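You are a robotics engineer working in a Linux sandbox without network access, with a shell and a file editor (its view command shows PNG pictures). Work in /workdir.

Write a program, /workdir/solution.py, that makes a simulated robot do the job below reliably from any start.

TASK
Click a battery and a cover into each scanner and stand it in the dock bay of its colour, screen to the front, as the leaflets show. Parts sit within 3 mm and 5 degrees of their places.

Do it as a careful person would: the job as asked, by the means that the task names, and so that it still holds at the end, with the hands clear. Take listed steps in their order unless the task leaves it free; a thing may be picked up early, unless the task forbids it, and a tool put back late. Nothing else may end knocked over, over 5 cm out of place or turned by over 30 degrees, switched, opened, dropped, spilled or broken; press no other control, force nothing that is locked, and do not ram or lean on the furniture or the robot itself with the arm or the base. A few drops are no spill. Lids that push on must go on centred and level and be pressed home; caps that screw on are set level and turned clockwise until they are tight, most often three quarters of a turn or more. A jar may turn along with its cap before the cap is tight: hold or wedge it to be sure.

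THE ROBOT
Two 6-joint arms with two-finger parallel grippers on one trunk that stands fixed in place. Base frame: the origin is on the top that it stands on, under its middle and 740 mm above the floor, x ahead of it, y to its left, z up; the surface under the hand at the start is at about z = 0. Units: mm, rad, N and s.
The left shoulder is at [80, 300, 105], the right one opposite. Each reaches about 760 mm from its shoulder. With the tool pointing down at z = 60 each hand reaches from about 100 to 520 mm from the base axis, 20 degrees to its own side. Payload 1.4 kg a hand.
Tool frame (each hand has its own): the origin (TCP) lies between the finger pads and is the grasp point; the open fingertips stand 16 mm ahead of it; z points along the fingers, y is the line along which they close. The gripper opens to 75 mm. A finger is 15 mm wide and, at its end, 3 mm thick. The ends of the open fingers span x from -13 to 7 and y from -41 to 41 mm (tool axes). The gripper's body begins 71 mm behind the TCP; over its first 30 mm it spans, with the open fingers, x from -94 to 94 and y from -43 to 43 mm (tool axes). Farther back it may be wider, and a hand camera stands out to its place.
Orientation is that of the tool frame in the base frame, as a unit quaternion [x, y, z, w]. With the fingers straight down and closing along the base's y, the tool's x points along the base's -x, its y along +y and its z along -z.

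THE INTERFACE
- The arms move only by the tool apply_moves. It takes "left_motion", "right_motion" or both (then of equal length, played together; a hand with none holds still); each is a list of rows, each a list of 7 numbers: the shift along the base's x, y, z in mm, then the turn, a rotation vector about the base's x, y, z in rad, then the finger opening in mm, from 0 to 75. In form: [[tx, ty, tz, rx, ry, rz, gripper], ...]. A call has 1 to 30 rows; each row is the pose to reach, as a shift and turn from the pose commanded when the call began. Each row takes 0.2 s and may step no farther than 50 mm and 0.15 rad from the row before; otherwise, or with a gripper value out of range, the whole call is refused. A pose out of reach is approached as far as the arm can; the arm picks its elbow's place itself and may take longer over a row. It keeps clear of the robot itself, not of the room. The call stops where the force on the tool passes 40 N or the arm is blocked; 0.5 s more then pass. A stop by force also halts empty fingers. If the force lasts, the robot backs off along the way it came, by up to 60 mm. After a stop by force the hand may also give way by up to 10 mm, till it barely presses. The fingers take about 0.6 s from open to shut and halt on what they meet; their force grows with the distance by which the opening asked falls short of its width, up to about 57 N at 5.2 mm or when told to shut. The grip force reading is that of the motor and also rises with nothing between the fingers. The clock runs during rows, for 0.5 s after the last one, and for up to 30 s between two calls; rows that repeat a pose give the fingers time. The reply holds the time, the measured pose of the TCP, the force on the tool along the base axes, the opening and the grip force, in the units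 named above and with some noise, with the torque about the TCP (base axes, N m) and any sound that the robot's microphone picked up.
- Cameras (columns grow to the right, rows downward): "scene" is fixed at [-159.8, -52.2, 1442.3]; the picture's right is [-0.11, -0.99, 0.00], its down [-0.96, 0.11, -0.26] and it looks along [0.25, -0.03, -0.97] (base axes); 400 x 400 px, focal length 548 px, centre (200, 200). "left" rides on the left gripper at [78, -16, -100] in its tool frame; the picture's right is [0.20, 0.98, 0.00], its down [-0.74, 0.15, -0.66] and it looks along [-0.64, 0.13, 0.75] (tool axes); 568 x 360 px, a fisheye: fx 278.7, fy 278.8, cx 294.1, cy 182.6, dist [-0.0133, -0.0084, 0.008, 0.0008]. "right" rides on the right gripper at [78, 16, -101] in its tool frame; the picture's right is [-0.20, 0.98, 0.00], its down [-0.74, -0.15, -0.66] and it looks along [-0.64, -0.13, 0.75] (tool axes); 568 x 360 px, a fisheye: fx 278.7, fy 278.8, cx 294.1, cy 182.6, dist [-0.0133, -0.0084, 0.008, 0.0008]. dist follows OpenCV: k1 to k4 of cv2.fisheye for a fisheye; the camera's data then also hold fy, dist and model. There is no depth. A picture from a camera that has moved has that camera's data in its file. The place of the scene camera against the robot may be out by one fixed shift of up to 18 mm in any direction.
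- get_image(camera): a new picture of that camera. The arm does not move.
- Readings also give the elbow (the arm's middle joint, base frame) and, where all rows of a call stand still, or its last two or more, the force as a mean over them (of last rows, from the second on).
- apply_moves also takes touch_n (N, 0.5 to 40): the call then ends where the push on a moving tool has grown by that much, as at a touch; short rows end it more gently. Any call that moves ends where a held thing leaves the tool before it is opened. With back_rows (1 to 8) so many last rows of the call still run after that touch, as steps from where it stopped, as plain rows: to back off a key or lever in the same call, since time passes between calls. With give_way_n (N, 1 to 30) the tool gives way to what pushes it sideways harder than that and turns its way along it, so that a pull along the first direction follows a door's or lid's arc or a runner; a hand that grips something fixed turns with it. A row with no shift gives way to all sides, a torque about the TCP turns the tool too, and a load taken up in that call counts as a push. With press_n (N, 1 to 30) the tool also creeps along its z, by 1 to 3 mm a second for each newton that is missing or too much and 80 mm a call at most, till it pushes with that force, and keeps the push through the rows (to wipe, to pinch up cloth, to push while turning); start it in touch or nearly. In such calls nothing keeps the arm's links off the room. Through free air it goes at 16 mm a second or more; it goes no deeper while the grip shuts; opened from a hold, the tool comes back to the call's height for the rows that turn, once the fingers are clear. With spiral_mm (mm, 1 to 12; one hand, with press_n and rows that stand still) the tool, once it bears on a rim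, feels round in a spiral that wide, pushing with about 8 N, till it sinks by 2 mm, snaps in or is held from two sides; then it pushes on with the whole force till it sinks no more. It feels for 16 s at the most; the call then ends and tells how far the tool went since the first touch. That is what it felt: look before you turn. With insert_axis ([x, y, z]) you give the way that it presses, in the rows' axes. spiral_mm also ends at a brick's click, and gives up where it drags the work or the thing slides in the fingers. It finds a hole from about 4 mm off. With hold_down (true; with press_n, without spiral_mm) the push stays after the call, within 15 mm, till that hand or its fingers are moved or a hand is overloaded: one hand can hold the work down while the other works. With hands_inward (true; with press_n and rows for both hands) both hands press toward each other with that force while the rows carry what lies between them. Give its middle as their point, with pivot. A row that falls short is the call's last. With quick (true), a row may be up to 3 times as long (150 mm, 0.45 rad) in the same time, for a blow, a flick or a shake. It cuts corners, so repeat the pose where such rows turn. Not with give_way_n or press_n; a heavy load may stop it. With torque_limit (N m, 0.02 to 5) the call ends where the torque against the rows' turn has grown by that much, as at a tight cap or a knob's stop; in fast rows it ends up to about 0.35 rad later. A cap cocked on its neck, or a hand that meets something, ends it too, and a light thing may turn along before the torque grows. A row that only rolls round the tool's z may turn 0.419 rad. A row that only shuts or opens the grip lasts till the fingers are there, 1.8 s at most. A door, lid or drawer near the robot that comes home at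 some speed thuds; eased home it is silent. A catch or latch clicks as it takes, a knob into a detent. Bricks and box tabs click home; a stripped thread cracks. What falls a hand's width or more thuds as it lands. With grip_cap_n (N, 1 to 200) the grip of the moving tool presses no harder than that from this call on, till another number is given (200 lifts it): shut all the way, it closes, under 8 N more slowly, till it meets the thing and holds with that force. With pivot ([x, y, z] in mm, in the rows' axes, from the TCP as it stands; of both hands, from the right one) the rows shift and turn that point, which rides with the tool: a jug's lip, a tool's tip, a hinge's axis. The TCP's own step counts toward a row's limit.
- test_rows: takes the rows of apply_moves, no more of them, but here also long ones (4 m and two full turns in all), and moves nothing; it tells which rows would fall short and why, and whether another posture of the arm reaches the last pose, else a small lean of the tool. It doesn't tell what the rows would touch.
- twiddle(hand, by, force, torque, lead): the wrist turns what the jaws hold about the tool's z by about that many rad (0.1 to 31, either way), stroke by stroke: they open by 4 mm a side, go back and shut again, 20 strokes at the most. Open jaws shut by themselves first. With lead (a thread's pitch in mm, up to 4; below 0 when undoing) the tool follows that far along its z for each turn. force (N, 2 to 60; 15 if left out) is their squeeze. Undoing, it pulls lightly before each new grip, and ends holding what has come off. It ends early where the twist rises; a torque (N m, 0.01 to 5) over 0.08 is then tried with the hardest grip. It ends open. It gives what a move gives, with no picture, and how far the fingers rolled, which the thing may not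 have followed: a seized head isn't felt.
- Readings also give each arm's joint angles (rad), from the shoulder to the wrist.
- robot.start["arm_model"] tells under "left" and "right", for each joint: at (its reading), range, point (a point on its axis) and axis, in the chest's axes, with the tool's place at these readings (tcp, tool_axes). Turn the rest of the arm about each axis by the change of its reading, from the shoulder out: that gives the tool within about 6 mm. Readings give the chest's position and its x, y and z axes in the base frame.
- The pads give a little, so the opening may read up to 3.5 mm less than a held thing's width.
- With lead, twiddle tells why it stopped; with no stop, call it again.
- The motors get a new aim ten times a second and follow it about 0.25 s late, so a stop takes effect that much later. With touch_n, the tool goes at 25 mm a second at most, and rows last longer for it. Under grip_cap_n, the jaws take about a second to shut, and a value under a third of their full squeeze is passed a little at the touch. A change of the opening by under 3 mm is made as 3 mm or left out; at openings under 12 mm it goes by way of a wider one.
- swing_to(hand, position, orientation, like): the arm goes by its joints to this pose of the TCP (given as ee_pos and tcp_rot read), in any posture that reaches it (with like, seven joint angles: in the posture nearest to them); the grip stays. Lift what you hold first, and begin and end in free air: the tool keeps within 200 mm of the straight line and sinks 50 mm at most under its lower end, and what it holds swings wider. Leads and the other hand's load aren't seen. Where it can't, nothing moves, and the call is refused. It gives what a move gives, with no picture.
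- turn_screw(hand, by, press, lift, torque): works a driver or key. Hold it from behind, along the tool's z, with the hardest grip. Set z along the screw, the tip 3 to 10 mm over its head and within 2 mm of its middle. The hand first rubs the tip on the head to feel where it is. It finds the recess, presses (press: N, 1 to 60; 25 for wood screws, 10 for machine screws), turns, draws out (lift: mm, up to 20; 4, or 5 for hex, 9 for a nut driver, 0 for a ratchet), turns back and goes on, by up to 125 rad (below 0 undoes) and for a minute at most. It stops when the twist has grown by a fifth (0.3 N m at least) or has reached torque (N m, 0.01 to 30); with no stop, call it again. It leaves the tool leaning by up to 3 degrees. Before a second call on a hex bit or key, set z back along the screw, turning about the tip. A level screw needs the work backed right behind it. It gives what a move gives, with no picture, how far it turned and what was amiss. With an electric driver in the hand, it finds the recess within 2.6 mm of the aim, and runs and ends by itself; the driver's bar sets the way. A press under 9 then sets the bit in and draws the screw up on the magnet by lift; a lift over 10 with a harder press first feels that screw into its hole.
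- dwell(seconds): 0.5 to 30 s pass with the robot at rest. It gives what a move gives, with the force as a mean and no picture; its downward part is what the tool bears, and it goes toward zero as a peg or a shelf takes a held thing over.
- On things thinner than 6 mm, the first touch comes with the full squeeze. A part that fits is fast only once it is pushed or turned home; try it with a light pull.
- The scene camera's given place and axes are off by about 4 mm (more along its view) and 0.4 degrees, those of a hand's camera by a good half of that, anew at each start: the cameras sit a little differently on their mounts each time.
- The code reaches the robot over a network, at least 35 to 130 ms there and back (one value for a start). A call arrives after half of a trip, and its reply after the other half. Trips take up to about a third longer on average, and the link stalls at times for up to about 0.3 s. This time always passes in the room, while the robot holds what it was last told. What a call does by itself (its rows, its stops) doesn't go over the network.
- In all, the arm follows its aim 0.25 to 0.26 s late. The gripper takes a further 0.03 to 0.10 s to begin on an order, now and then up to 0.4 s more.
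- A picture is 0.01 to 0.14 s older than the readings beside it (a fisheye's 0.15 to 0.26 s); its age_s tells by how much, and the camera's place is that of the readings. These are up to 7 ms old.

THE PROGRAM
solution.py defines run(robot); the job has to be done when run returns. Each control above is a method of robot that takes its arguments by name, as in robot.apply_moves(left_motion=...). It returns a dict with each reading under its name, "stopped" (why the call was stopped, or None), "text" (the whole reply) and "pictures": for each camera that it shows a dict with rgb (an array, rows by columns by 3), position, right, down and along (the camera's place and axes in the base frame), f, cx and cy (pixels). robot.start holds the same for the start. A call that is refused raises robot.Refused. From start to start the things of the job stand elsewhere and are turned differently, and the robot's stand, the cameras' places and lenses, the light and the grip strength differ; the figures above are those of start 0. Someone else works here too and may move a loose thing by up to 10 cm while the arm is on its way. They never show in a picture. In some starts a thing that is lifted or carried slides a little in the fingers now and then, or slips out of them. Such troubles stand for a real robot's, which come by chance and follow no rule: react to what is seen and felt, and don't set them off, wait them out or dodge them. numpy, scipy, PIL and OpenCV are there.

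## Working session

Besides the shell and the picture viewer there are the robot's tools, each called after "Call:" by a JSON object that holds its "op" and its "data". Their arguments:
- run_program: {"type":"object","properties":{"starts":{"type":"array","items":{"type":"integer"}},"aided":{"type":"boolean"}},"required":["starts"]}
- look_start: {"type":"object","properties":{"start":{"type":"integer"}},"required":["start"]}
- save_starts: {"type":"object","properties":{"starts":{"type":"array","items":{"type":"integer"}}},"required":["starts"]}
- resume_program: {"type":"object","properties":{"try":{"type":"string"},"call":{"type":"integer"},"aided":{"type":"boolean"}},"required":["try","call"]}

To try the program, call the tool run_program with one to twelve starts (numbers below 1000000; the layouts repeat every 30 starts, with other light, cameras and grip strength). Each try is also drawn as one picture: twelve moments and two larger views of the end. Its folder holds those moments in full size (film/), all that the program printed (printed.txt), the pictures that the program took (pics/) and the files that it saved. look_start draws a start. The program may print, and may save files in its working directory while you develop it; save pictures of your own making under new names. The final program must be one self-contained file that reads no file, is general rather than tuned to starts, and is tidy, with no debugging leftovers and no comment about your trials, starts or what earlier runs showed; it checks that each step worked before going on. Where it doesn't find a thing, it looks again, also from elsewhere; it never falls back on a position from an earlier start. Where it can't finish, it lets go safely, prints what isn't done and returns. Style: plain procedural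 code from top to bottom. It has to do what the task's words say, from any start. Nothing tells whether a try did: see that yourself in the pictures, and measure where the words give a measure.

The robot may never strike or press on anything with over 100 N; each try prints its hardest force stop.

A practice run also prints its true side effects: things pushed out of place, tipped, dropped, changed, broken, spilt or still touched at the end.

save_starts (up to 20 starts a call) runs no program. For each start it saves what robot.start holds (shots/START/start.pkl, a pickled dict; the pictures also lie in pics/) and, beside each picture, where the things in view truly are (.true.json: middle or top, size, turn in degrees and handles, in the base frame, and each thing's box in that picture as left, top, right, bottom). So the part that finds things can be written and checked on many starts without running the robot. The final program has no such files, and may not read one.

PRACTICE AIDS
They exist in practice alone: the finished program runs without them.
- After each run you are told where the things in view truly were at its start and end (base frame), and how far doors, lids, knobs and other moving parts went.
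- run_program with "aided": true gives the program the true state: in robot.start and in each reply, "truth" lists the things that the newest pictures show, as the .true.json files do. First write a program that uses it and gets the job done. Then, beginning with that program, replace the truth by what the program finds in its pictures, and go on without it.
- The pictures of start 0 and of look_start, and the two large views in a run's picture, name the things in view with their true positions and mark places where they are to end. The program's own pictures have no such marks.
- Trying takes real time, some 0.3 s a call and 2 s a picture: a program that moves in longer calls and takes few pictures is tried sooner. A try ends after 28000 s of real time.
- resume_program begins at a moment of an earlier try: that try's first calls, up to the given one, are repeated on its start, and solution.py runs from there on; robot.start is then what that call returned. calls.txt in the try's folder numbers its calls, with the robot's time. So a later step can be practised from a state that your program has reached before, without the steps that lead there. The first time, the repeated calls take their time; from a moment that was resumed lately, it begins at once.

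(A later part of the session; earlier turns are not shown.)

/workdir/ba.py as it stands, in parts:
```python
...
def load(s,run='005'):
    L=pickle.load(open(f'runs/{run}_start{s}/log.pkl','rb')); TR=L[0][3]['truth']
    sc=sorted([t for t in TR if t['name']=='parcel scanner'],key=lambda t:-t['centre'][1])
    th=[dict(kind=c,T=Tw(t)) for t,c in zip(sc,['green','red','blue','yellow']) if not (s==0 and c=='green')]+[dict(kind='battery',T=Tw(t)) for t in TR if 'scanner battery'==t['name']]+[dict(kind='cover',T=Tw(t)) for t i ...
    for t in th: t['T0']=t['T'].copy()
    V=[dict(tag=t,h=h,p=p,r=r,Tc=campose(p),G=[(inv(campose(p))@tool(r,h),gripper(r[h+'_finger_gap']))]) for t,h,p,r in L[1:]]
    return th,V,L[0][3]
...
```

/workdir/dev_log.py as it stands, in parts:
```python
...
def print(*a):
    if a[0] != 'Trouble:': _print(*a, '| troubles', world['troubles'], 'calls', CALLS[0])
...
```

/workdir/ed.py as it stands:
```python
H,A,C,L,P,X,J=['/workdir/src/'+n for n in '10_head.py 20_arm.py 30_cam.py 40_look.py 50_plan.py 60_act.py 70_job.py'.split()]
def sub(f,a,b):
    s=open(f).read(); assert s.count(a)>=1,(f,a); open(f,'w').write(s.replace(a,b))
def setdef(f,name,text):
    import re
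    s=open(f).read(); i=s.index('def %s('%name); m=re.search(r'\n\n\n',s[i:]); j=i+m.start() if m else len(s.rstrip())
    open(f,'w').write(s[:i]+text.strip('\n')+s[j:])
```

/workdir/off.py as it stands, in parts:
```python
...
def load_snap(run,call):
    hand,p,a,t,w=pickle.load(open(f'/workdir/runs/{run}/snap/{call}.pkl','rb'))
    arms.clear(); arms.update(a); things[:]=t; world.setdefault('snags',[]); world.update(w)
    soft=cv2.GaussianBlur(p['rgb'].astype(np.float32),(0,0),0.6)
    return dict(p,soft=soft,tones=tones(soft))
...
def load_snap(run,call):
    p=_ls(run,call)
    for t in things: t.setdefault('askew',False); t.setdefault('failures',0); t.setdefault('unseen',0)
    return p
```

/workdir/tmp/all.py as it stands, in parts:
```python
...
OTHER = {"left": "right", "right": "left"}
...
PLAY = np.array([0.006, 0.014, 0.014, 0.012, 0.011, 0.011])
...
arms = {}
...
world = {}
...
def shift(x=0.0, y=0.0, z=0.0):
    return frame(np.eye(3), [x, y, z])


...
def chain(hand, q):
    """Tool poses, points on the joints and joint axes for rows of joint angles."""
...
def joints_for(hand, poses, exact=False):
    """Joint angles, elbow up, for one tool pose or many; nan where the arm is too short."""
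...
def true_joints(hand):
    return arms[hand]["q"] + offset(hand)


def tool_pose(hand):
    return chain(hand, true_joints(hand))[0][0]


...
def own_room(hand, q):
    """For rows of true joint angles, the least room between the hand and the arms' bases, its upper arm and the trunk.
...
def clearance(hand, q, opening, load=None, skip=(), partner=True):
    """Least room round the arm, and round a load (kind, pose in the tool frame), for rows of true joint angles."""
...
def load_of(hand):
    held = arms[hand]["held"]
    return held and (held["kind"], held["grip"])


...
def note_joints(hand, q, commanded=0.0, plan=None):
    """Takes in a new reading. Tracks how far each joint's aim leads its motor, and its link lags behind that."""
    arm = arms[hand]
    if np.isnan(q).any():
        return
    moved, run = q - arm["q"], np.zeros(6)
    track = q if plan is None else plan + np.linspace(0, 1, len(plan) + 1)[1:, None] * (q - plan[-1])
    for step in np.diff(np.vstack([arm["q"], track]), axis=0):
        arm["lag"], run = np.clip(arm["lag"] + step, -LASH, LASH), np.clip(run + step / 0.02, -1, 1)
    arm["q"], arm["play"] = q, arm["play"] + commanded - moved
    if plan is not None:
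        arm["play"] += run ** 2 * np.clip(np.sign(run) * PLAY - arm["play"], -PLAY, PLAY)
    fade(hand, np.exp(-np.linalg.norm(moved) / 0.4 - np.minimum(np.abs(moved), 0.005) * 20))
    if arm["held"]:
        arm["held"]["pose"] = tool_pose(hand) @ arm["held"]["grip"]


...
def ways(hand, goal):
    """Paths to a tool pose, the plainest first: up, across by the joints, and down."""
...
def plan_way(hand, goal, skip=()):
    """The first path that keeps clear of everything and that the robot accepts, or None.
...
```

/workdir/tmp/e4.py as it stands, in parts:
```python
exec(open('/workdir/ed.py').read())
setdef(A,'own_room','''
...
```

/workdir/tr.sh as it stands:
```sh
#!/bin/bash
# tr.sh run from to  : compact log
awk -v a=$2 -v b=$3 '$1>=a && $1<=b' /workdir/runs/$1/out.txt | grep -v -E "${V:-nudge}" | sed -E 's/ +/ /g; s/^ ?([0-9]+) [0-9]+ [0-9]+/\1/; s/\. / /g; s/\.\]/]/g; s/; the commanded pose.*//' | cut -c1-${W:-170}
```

```bash
cd /workdir && cat > tmp/e1.py <<'EOF'
exec(open('/workdir/ed.py').read())
sub(A, '''        arm["play"] += run ** 2 * np.clip(np.sign(run) * PLAY - arm["play"], -PLAY, PLAY)
''', '''        free = np.clip(arm["play"] + run ** 2 * (np.sign(run) * PLAY - arm["play"]), -PLAY, PLAY)
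        trust = PLAY * max(1, np.linalg.norm(moved) / 0.25)
        arm["play"] += np.clip(free - arm["play"], -trust, trust)
''')
EOF
python3 tmp/e1.py; cat > tmp/w1.py <<'EOF'
exec(open('/workdir/off.py').read())
import re,os
accepted=lambda h,p: True
out=[]
cases=[]
for r in sorted(glob.glob('/workdir/runs/03[12]*')):
    Ls=open(r+'/out.txt').read().split('\n'); name=r.split('/')[-1]
    for i,l in enumerate(Ls):
        w=l.split()
        if len(w)>4 and w[3] in('put_down','fit_part','hand_over','stand_in_dock'):
            c=int(w[0])
            if not os.path.exists(f'{r}/snap/{c}.pkl'): continue
            nxt=next(k for k in range(c+1,c+200) if os.path.exists(f'{r}/snap/{k}.pkl'))
            if any('TROUBLE' in x for x in Ls[i:i+5]) and w[3]!='put_down': continue
            h=w[4]; load_snap(name,nxt)
            goal=tool_pose(h) if w[3]!='put_down' else shift(z=35)@world['snags'][-1]
            oq=arms[OTHER[h]]['q']
            load_snap(name,c); arms[OTHER[h]]['q']=oq
            if not arms[h]['held']: continue
            cases.append((name,c,w[3],h,goal,oq))
pickle.dump(cases,open('tmp/carry.pkl','wb')); print(len(cases))
EOF
python3 tmp/w1.py; cat > tmp/w2.py <<'EOF'
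exec(open('/workdir/off.py').read())
accepted=lambda h,p: True
S={}
for name,c,kind,h,goal,oq in pickle.load(open('tmp/carry.pkl','rb')):
    load_snap(name,c); arms[OTHER[h]]['q']=oq
    p=plan_way(h,goal,[arms[h]['held']])
    if p is None: print('NONE',name,c,kind); continue
    pl=chain(h,p)[0][:,:3,3]; top=pl[:,2].max(); far=pl[:,0].max()
    S.setdefault(kind,[]).append((top,far))
    if kind in('put_down','fit_part') and (top>125 or far>max(pl[0,0],pl[-1,0],330)+40): print(name[4:],c,kind,arms[h]['held']['kind'],pl[0].round(),pl[-1].round(),'top %d far %d'%(top,far))
for k,v in S.items(): print(k,len(v),np.percentile(v,[50,90,100],axis=0).round().T.tolist())
EOF
time python3 tmp/w2.py
```

```text
484
start60 258 fit_part battery [151. 221.  65.] [258. -82.  76.] top 129 far 263
start60 627 fit_part cover [ 287. -211.   55.] [260.   2.  64.] top 148 far 300
start61 416 fit_part cover [ 171. -378.   59.] [234.  35.  65.] top 139 far 234
start62 427 fit_part cover [ 154. -422.   57.] [273.  39.  67.] top 140 far 273
start64 303 fit_part cover [ 369. -500.   51.] [230. -23.  65.] top 87 far 411
start71 227 fit_part battery [422. 438.  62.] [253. -98.  64.] top 139 far 422
start71 576 fit_part battery [403. 275.  63.] [279.   5.  72.] top 140 far 402
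start73 56 fit_part battery [158. 176.  66.] [324. -31.  74.] top 126 far 324
start74 639 put_down battery [154. 226.  65.] [294. 213.  65.] top 270 far 461
start92 478 fit_part cover [ 155. -423.   58.] [277.  41.  68.] top 140 far 277
fit_part 188 [[90.0, 105.0, 149.0], [300.0, 383.0, 439.0]]
hand_over 95 [[124.0, 126.0, 128.0], [245.0, 267.0, 311.0]]
stand_in_dock 95 [[168.0, 170.0, 175.0], [398.0, 402.0, 406.0]]
put_down 106 [[87.0, 97.0, 271.0], [300.0, 429.0, 462.0]]
real	0m14.953s
user	0m14.941s
sys	0m0.188s
```

```bash
cd /workdir && cat > tmp/w3.py <<'EOF'
exec(open('/workdir/off.py').read())
for name,c,kind,h,goal,oq in pickle.load(open('tmp/carry.pkl','rb')):
    if (name,c)!=('032_start74',639): continue
    load_snap(name,c); arms[OTHER[h]]['q']=oq
    print(true_joints(h),joints_for(h,goal))
    for p in ways(h,goal):
        room=clearance(h,p,36,load_of(h),[arms[h]['held']]); pl=chain(h,p)[0][:,:3,3]
        need = np.min([room[end] - 1.5 + 0.1 * np.linalg.norm(pl - pl[end], axis=1) for end in (0, -1)], 0)
        k=(room-np.minimum(need,14)).argmin()
        print(len(p),'top',pl[:,2].max().round(),'low',pl[:,2].min().round(),'room',room[0].round(),room[k].round(),need[k].round(),k,pl[k].round(),own_room(h,p)[k].round())
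EOF
python3 tmp/w3.py
```

```text
[0.6  0.17 2.15 1.4  1.51 0.09] [0.06 0.48 1.73 1.44 1.23 0.54]
22 top 86.0 low 65.0 room 14.0 9.0 23.0 14 [253. 203.  86.] 101.0
18 top 85.0 low 65.0 room 14.0 12.0 22.0 10 [247. 217.  85.] 87.0
22 top 88.0 low 65.0 room 14.0 10.0 23.0 14 [253. 203.  88.] 101.0
18 top 88.0 low 65.0 room 14.0 13.0 22.0 10 [247. 217.  87.] 87.0
24 top 98.0 low 65.0 room 14.0 14.0 24.0 15 [253. 203.  98.] 100.0
46 top 268.0 low 65.0 room 14.0 7.0 33.0 36 [351. 203. 123.] 136.0
48 top 267.0 low 65.0 room 14.0 -1.0 32.0 38 [334. 185. 117.] 126.0
46 top 271.0 low 65.0 room 14.0 14.0 15.0 2 [154. 226.  86.] 26.0
22 top 88.0 low 65.0 room 14.0 10.0 23.0 14 [253. 203.  88.] 101.0
18 top 88.0 low 65.0 room 14.0 13.0 22.0 10 [247. 217.  88.] 87.0
44 top 268.0 low 65.0 room 14.0 5.0 34.0 35 [357. 201. 121.] 139.0
47 top 267.0 low 65.0 room 14.0 -2.0 32.0 38 [335. 184. 111.] 128.0
44 top 271.0 low 65.0 room 14.0 14.0 15.0 2 [154. 226.  88.] 26.0
```

```bash
cd /workdir && cat > tmp/e1.py <<'EOF'
exec(open('/workdir/ed.py').read())
setdef(A,'plan_way','''def plan_way(hand, goal, skip=()):
    """The first path that keeps clear of everything and that the robot accepts, or None.

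    A path may begin and end with little room, but should soon gain more. A load is carried low, in case it slips.
    """
    second_best = []
    for path in ways(hand, goal):
        room = clearance(hand, path, max(arms[hand]["gap"], arms[hand]["opening"]), load_of(hand), skip)
        places = chain(hand, path)[0][:, :3, 3]
        need = np.min([room[end] - 1.5 + 0.1 * np.linalg.norm(places - places[end], axis=1) for end in (0, -1)], 0)
        if places[:, 2].min() < min(places[0, 2], places[-1, 2], 60) - 3 or (room < np.minimum(need, 6)).any():
            continue
        fault = np.maximum(np.minimum(need, 14) - room, 0).sum()
        fault += max(places[:, 2].max() - 200, 0) if arms[hand]["held"] else 0
        if fault:
            second_best.append((fault, path))
        elif accepted(hand, path):
            return path
    second_best.sort(key=lambda way: way[0])
    return next((path for _, path in second_best[:4] if accepted(hand, path)), None)''')
EOF
python3 tmp/e1.py; python3 tmp/w2.py | tail -5; W=130 ./tr.sh 032_start86 628 690 | grep -v "survey\|go_to"; W=130 ./tr.sh 032_start86 498 530 | grep -v "survey\|go_to\|hold"
```

```text
start92 478 fit_part cover [ 155. -423.   58.] [277.  41.  68.] top 140 far 277
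fit_part 188 [[90.0, 105.0, 149.0], [300.0, 383.0, 439.0]]
hand_over 95 [[124.0, 126.0, 128.0], [245.0, 267.0, 311.0]]
stand_in_dock 95 [[168.0, 170.0, 175.0], [398.0, 402.0, 406.0]]
put_down 106 [[87.0, 97.0, 122.0], [299.0, 427.0, 439.0]]
632 servo left bluescanner[267 -85] fn 3
633 look bluescanner[267 -85] q0.98 s1.00 change [-0 -0.1 0.1 0 0 0 ] 
635 servo left bluescanner[267 -85] fn 1.5
636 look bluescanner[267 -85] q0.92 s0.89 change [ 0.3 -0.5 0.5 -0 -0.1 0 ] 
638 look bluescanner[267 -85] q0.88 s0.89 change [ 0.4 -0.1 0.6 0 -0.1 0 ] 
638 close_on left bluescanner[267 -85] 56
641 hold False 0.00 0.24 0.24 0.24 0.39 0.24 0.41 0.48 gap 51.2 change [-0 -0 0 0 -0 0]
641 TROUBLE the scanner is not seen in the fingers
641 truth s(461,118,87 90/90) s(461,31,87 90/90) s(462,-55,87 90/91) s(263,-83,16 -96/2) c(473,-55,87 90/91) b(467,-55,87 90/91) c
641 recover
644 hand_over left bluescanner[265 -82] [22 -0 34]
647 hold False 0.01 0.27 0.28 0.28 0.28 0.28 0.46 0.49 gap 51.2 change [-0 -0 0 0 -0 0]
647 TROUBLE the scanner is not seen in the fingers
647 truth s(461,118,87 90/90) s(461,31,87 90/90) s(462,-55,87 90/91) s(231,-1,113 -178/56) c(473,-55,87 90/91) b(467,-55,87 90/91)
647 recover
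650 set_down left
675 let_go left 75
678 search fn [228 16 0]
681 pick_up left bluescanner[228 17] way0.4
685 servo left bluescanner[228 18] fn 3
686 look bluescanner[228 18] q0.93 s1.00 change [-0 -0 0.1 0 -0 -0 ] 
689 servo left bluescanner[228 18] fn 1.5
690 look bluescanner[228 18] q0.88 s0.90 change [ 1.2 -0.9 -1 -0.2 -0.2 -0 ] 
690 close_on left bluescanner[228 18] 56
498 look dock[457 -12] q0.89 s0.36 change [-0.4 0.6 -0.3 0 0.1 -0 ] REL [-0.1 32.7 -0.3 0.1 0.1 -0.5] F [5.7 3.9 0.5]
501 look dock[457 -12] q0.84 s0.51 change [ 0.3 1.5 0.2 0.1 0.1 -0.1] REL [-0.4 13.6 -0.9 0.8 0 -0.6] F [ 3.9 3.8 -0.9]
504 look dock[457 -12] q0.84 s0.58 change [ 0.1 0.7 -0.1 0.1 0 -0.1] REL [-0.6 0 -0.8 0.9 -0 -0.7] F [ 3.5 2.9 -0.7]
504 stand_upright right greenscanner[448 -56] 2.3
507 look dock[457 -12] q0.83 s0.57 change [-1 0.2 -0.2 -0 0.2 0.1] REL [-0.3 0.1 1.2 -4.8 -0 0 ] F [3.6 2.8 2.3]
509 look dock[457 -12] q0.83 s0.57 change [ 0.5 1.4 0.1 0.1 0.1 -0.2] REL [ 0.1 -0.3 0.6 0.1 0.6 -0.1] F [-5 -2.1 -2.9]
510 let_go right 67
513 BAY green True q0.83 s0.83 [0.3 0.3 0 2.2 0.5 0.1] [(463.0, 93)]
513 straighten greenscanner[448 -56]
516 servo right dock[457 -12] fn 2.5
517 look dock[457 -12] q0.88 s0.45 change [ 0.1 1 -0.4 0 -0 -0 ] 
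519 look dock[457 -12] q0.83 s0.59 change [ 0.9 -0.2 -1 -0.1 -0.1 -0.1] 
520 servo right dock[457 -12] fn 2
521 look dock[457 -12] q0.81 s0.55 change [-0.4 0.6 0.4 0.1 0.1 -0 ] 
521 close_on right greenscanner[451 -56] 56
523 stand_upright right greenscanner[451 -56] 0.0
525 look dock[457 -12] q0.84 s0.55 change [-0.4 0.2 -0.2 -0 0.1 0.1] REL [ 0.3 0.3 1.4 -5 0.1 -0.1] F [4.7 2.4 3.2]
528 look dock[457 -12] q0.83 s0.55 change [ 0.1 1.3 0.3 0.1 0.1 -0.2] REL [ 0.3 -0.4 1.1 -0.1 0.2 -0.1] F [-6 -2.7 -0.5]
529 let_go right 67
```

```bash
cd /workdir && awk 'length>120 {print substr(FILENAME,5,2) ":" FNR ":" substr($0,1,60)}' src/*.py | sed -E 's/: +/: /'
```

```text
20:22: "tool": chest @ tool, "first": 15 * HANDS.index(hand
20:124: balls += [(80, -16 * SIDE[hand], -100, 15), (83, -19 * S
20:193: return np.minimum(line_distance(points, [0, 0, -40], [0,
20:211: gaps += [np.linalg.norm(centres - joint, axis=-1) - 
20:302: note_joints(hand, read_joints(hand, read_pose(hand, repl
20:325: """Runs along rows of true joint angles, at this many mm
20:393: leads = np.where(way, steps[best] + loose[side] + wa
30:38: box((-10.05, 10.05), (-7.6, 0.85), (-0.2, -0
30:50: pieces += [box(across, (-17.2, 17.2), (10.6, BAY_TOP
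30:107: return np.stack([lens["cx"] + lens["f"] * scale * points
30:217: votes = np.minimum(1, 20 / np.bincount(edges["owner"])[e
30:219: return {"pose": pose, "quality": np.average(clear * clos
40:156: maps = {stuff: (likeness(tone, stuff) * known).astype(np
40:163: scores.append(np.mean([cv2.filter2D(maps[stuff], -1,
40:183: if taken(pose) or any(thing.get(kind) and not thing["han
40:213: """Points all over a thing, from its middle; their outwa
40:262: area = np.maximum(0, -np.einsum("npi,npi->np", rays,
40:273: steps = chance.normal(0, size * np.array([7, 7, 5, 0
40:298: found = fit(picture, shape_of(thing), inverse(eye) @
40:360: others = surroundings(picture, part, without=scanner) + 
40:379: tries = [(thing["taken as"], 0.8, 0.015, 0)] + [(thing["
40:392: thing.update({"grip": grip, "pose": tool_pose(pictur
40:439: for kind, colour in [("scanner", colour) for colour in C
40:451: gone = found and found["share"] > 0.8 and found[
40:463: there = [thing["kind"] for thing in things if not thing[
50:34: for along in {"scanner": (-12, -30, 12), "cover"
50:69: found = [dict(way, cost=way["cost"] + 1, grip=way["grip"
50:70: for slant, along, yaw, spare in product((35, 24, 12, 0, 
50:72: found.append({"cost": cost, "grip": front_grip(np.ra
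50:148: gaps += [np.linalg.norm(centres[..., :2], axis=-1) - 110
50:188: holds = [grip_for(kind, yaw, 0) for yaw in (np.p
60:15: if apart(tool_pose(other), goal) < 300 or SIDE[other] * 
60:29: return (seen[..., 2] > 0) & (np.abs(column - 290) < 205)
60:132: if room_at(hand, above(0), way["opening"], [thing])[0] <
60:176: spots = spots[(room_on_table(thing, spots) > 20) & (join
60:192: start = tools[(np.minimum(room, 40) + 99 * fine - [dista
60:195: if slide(hand, shift(z=-depth) @ start, 4.0, free=Fa
60:207: top = middle + [0, 0, 200 - min(entry(piece, apply(back,
60:208: leans = [pointing([0, 0, 0], yaw, tilt) for tilt in (0, 
60:226: follow(hand, np.vstack([straight(hand, tool_pose(hand), 
60:267: if world["clicks"] > clicks or not part["hand"] or n
60:372: So it is first rocked forward, which brings its foot to 
70:44: aside = table_spots(range(170, 351, 30), range(-420, 421
70:53: ways = [(hand, way) for hand in HANDS for way in grips(k
70:63: spots = table_spots(range(200, 351, 30), side * np.arang
70:79: if not from_front(scanner) and hand != docking_hand(
70:161: world.update(robot=robot, lens=robot.start["pictures"], 
```

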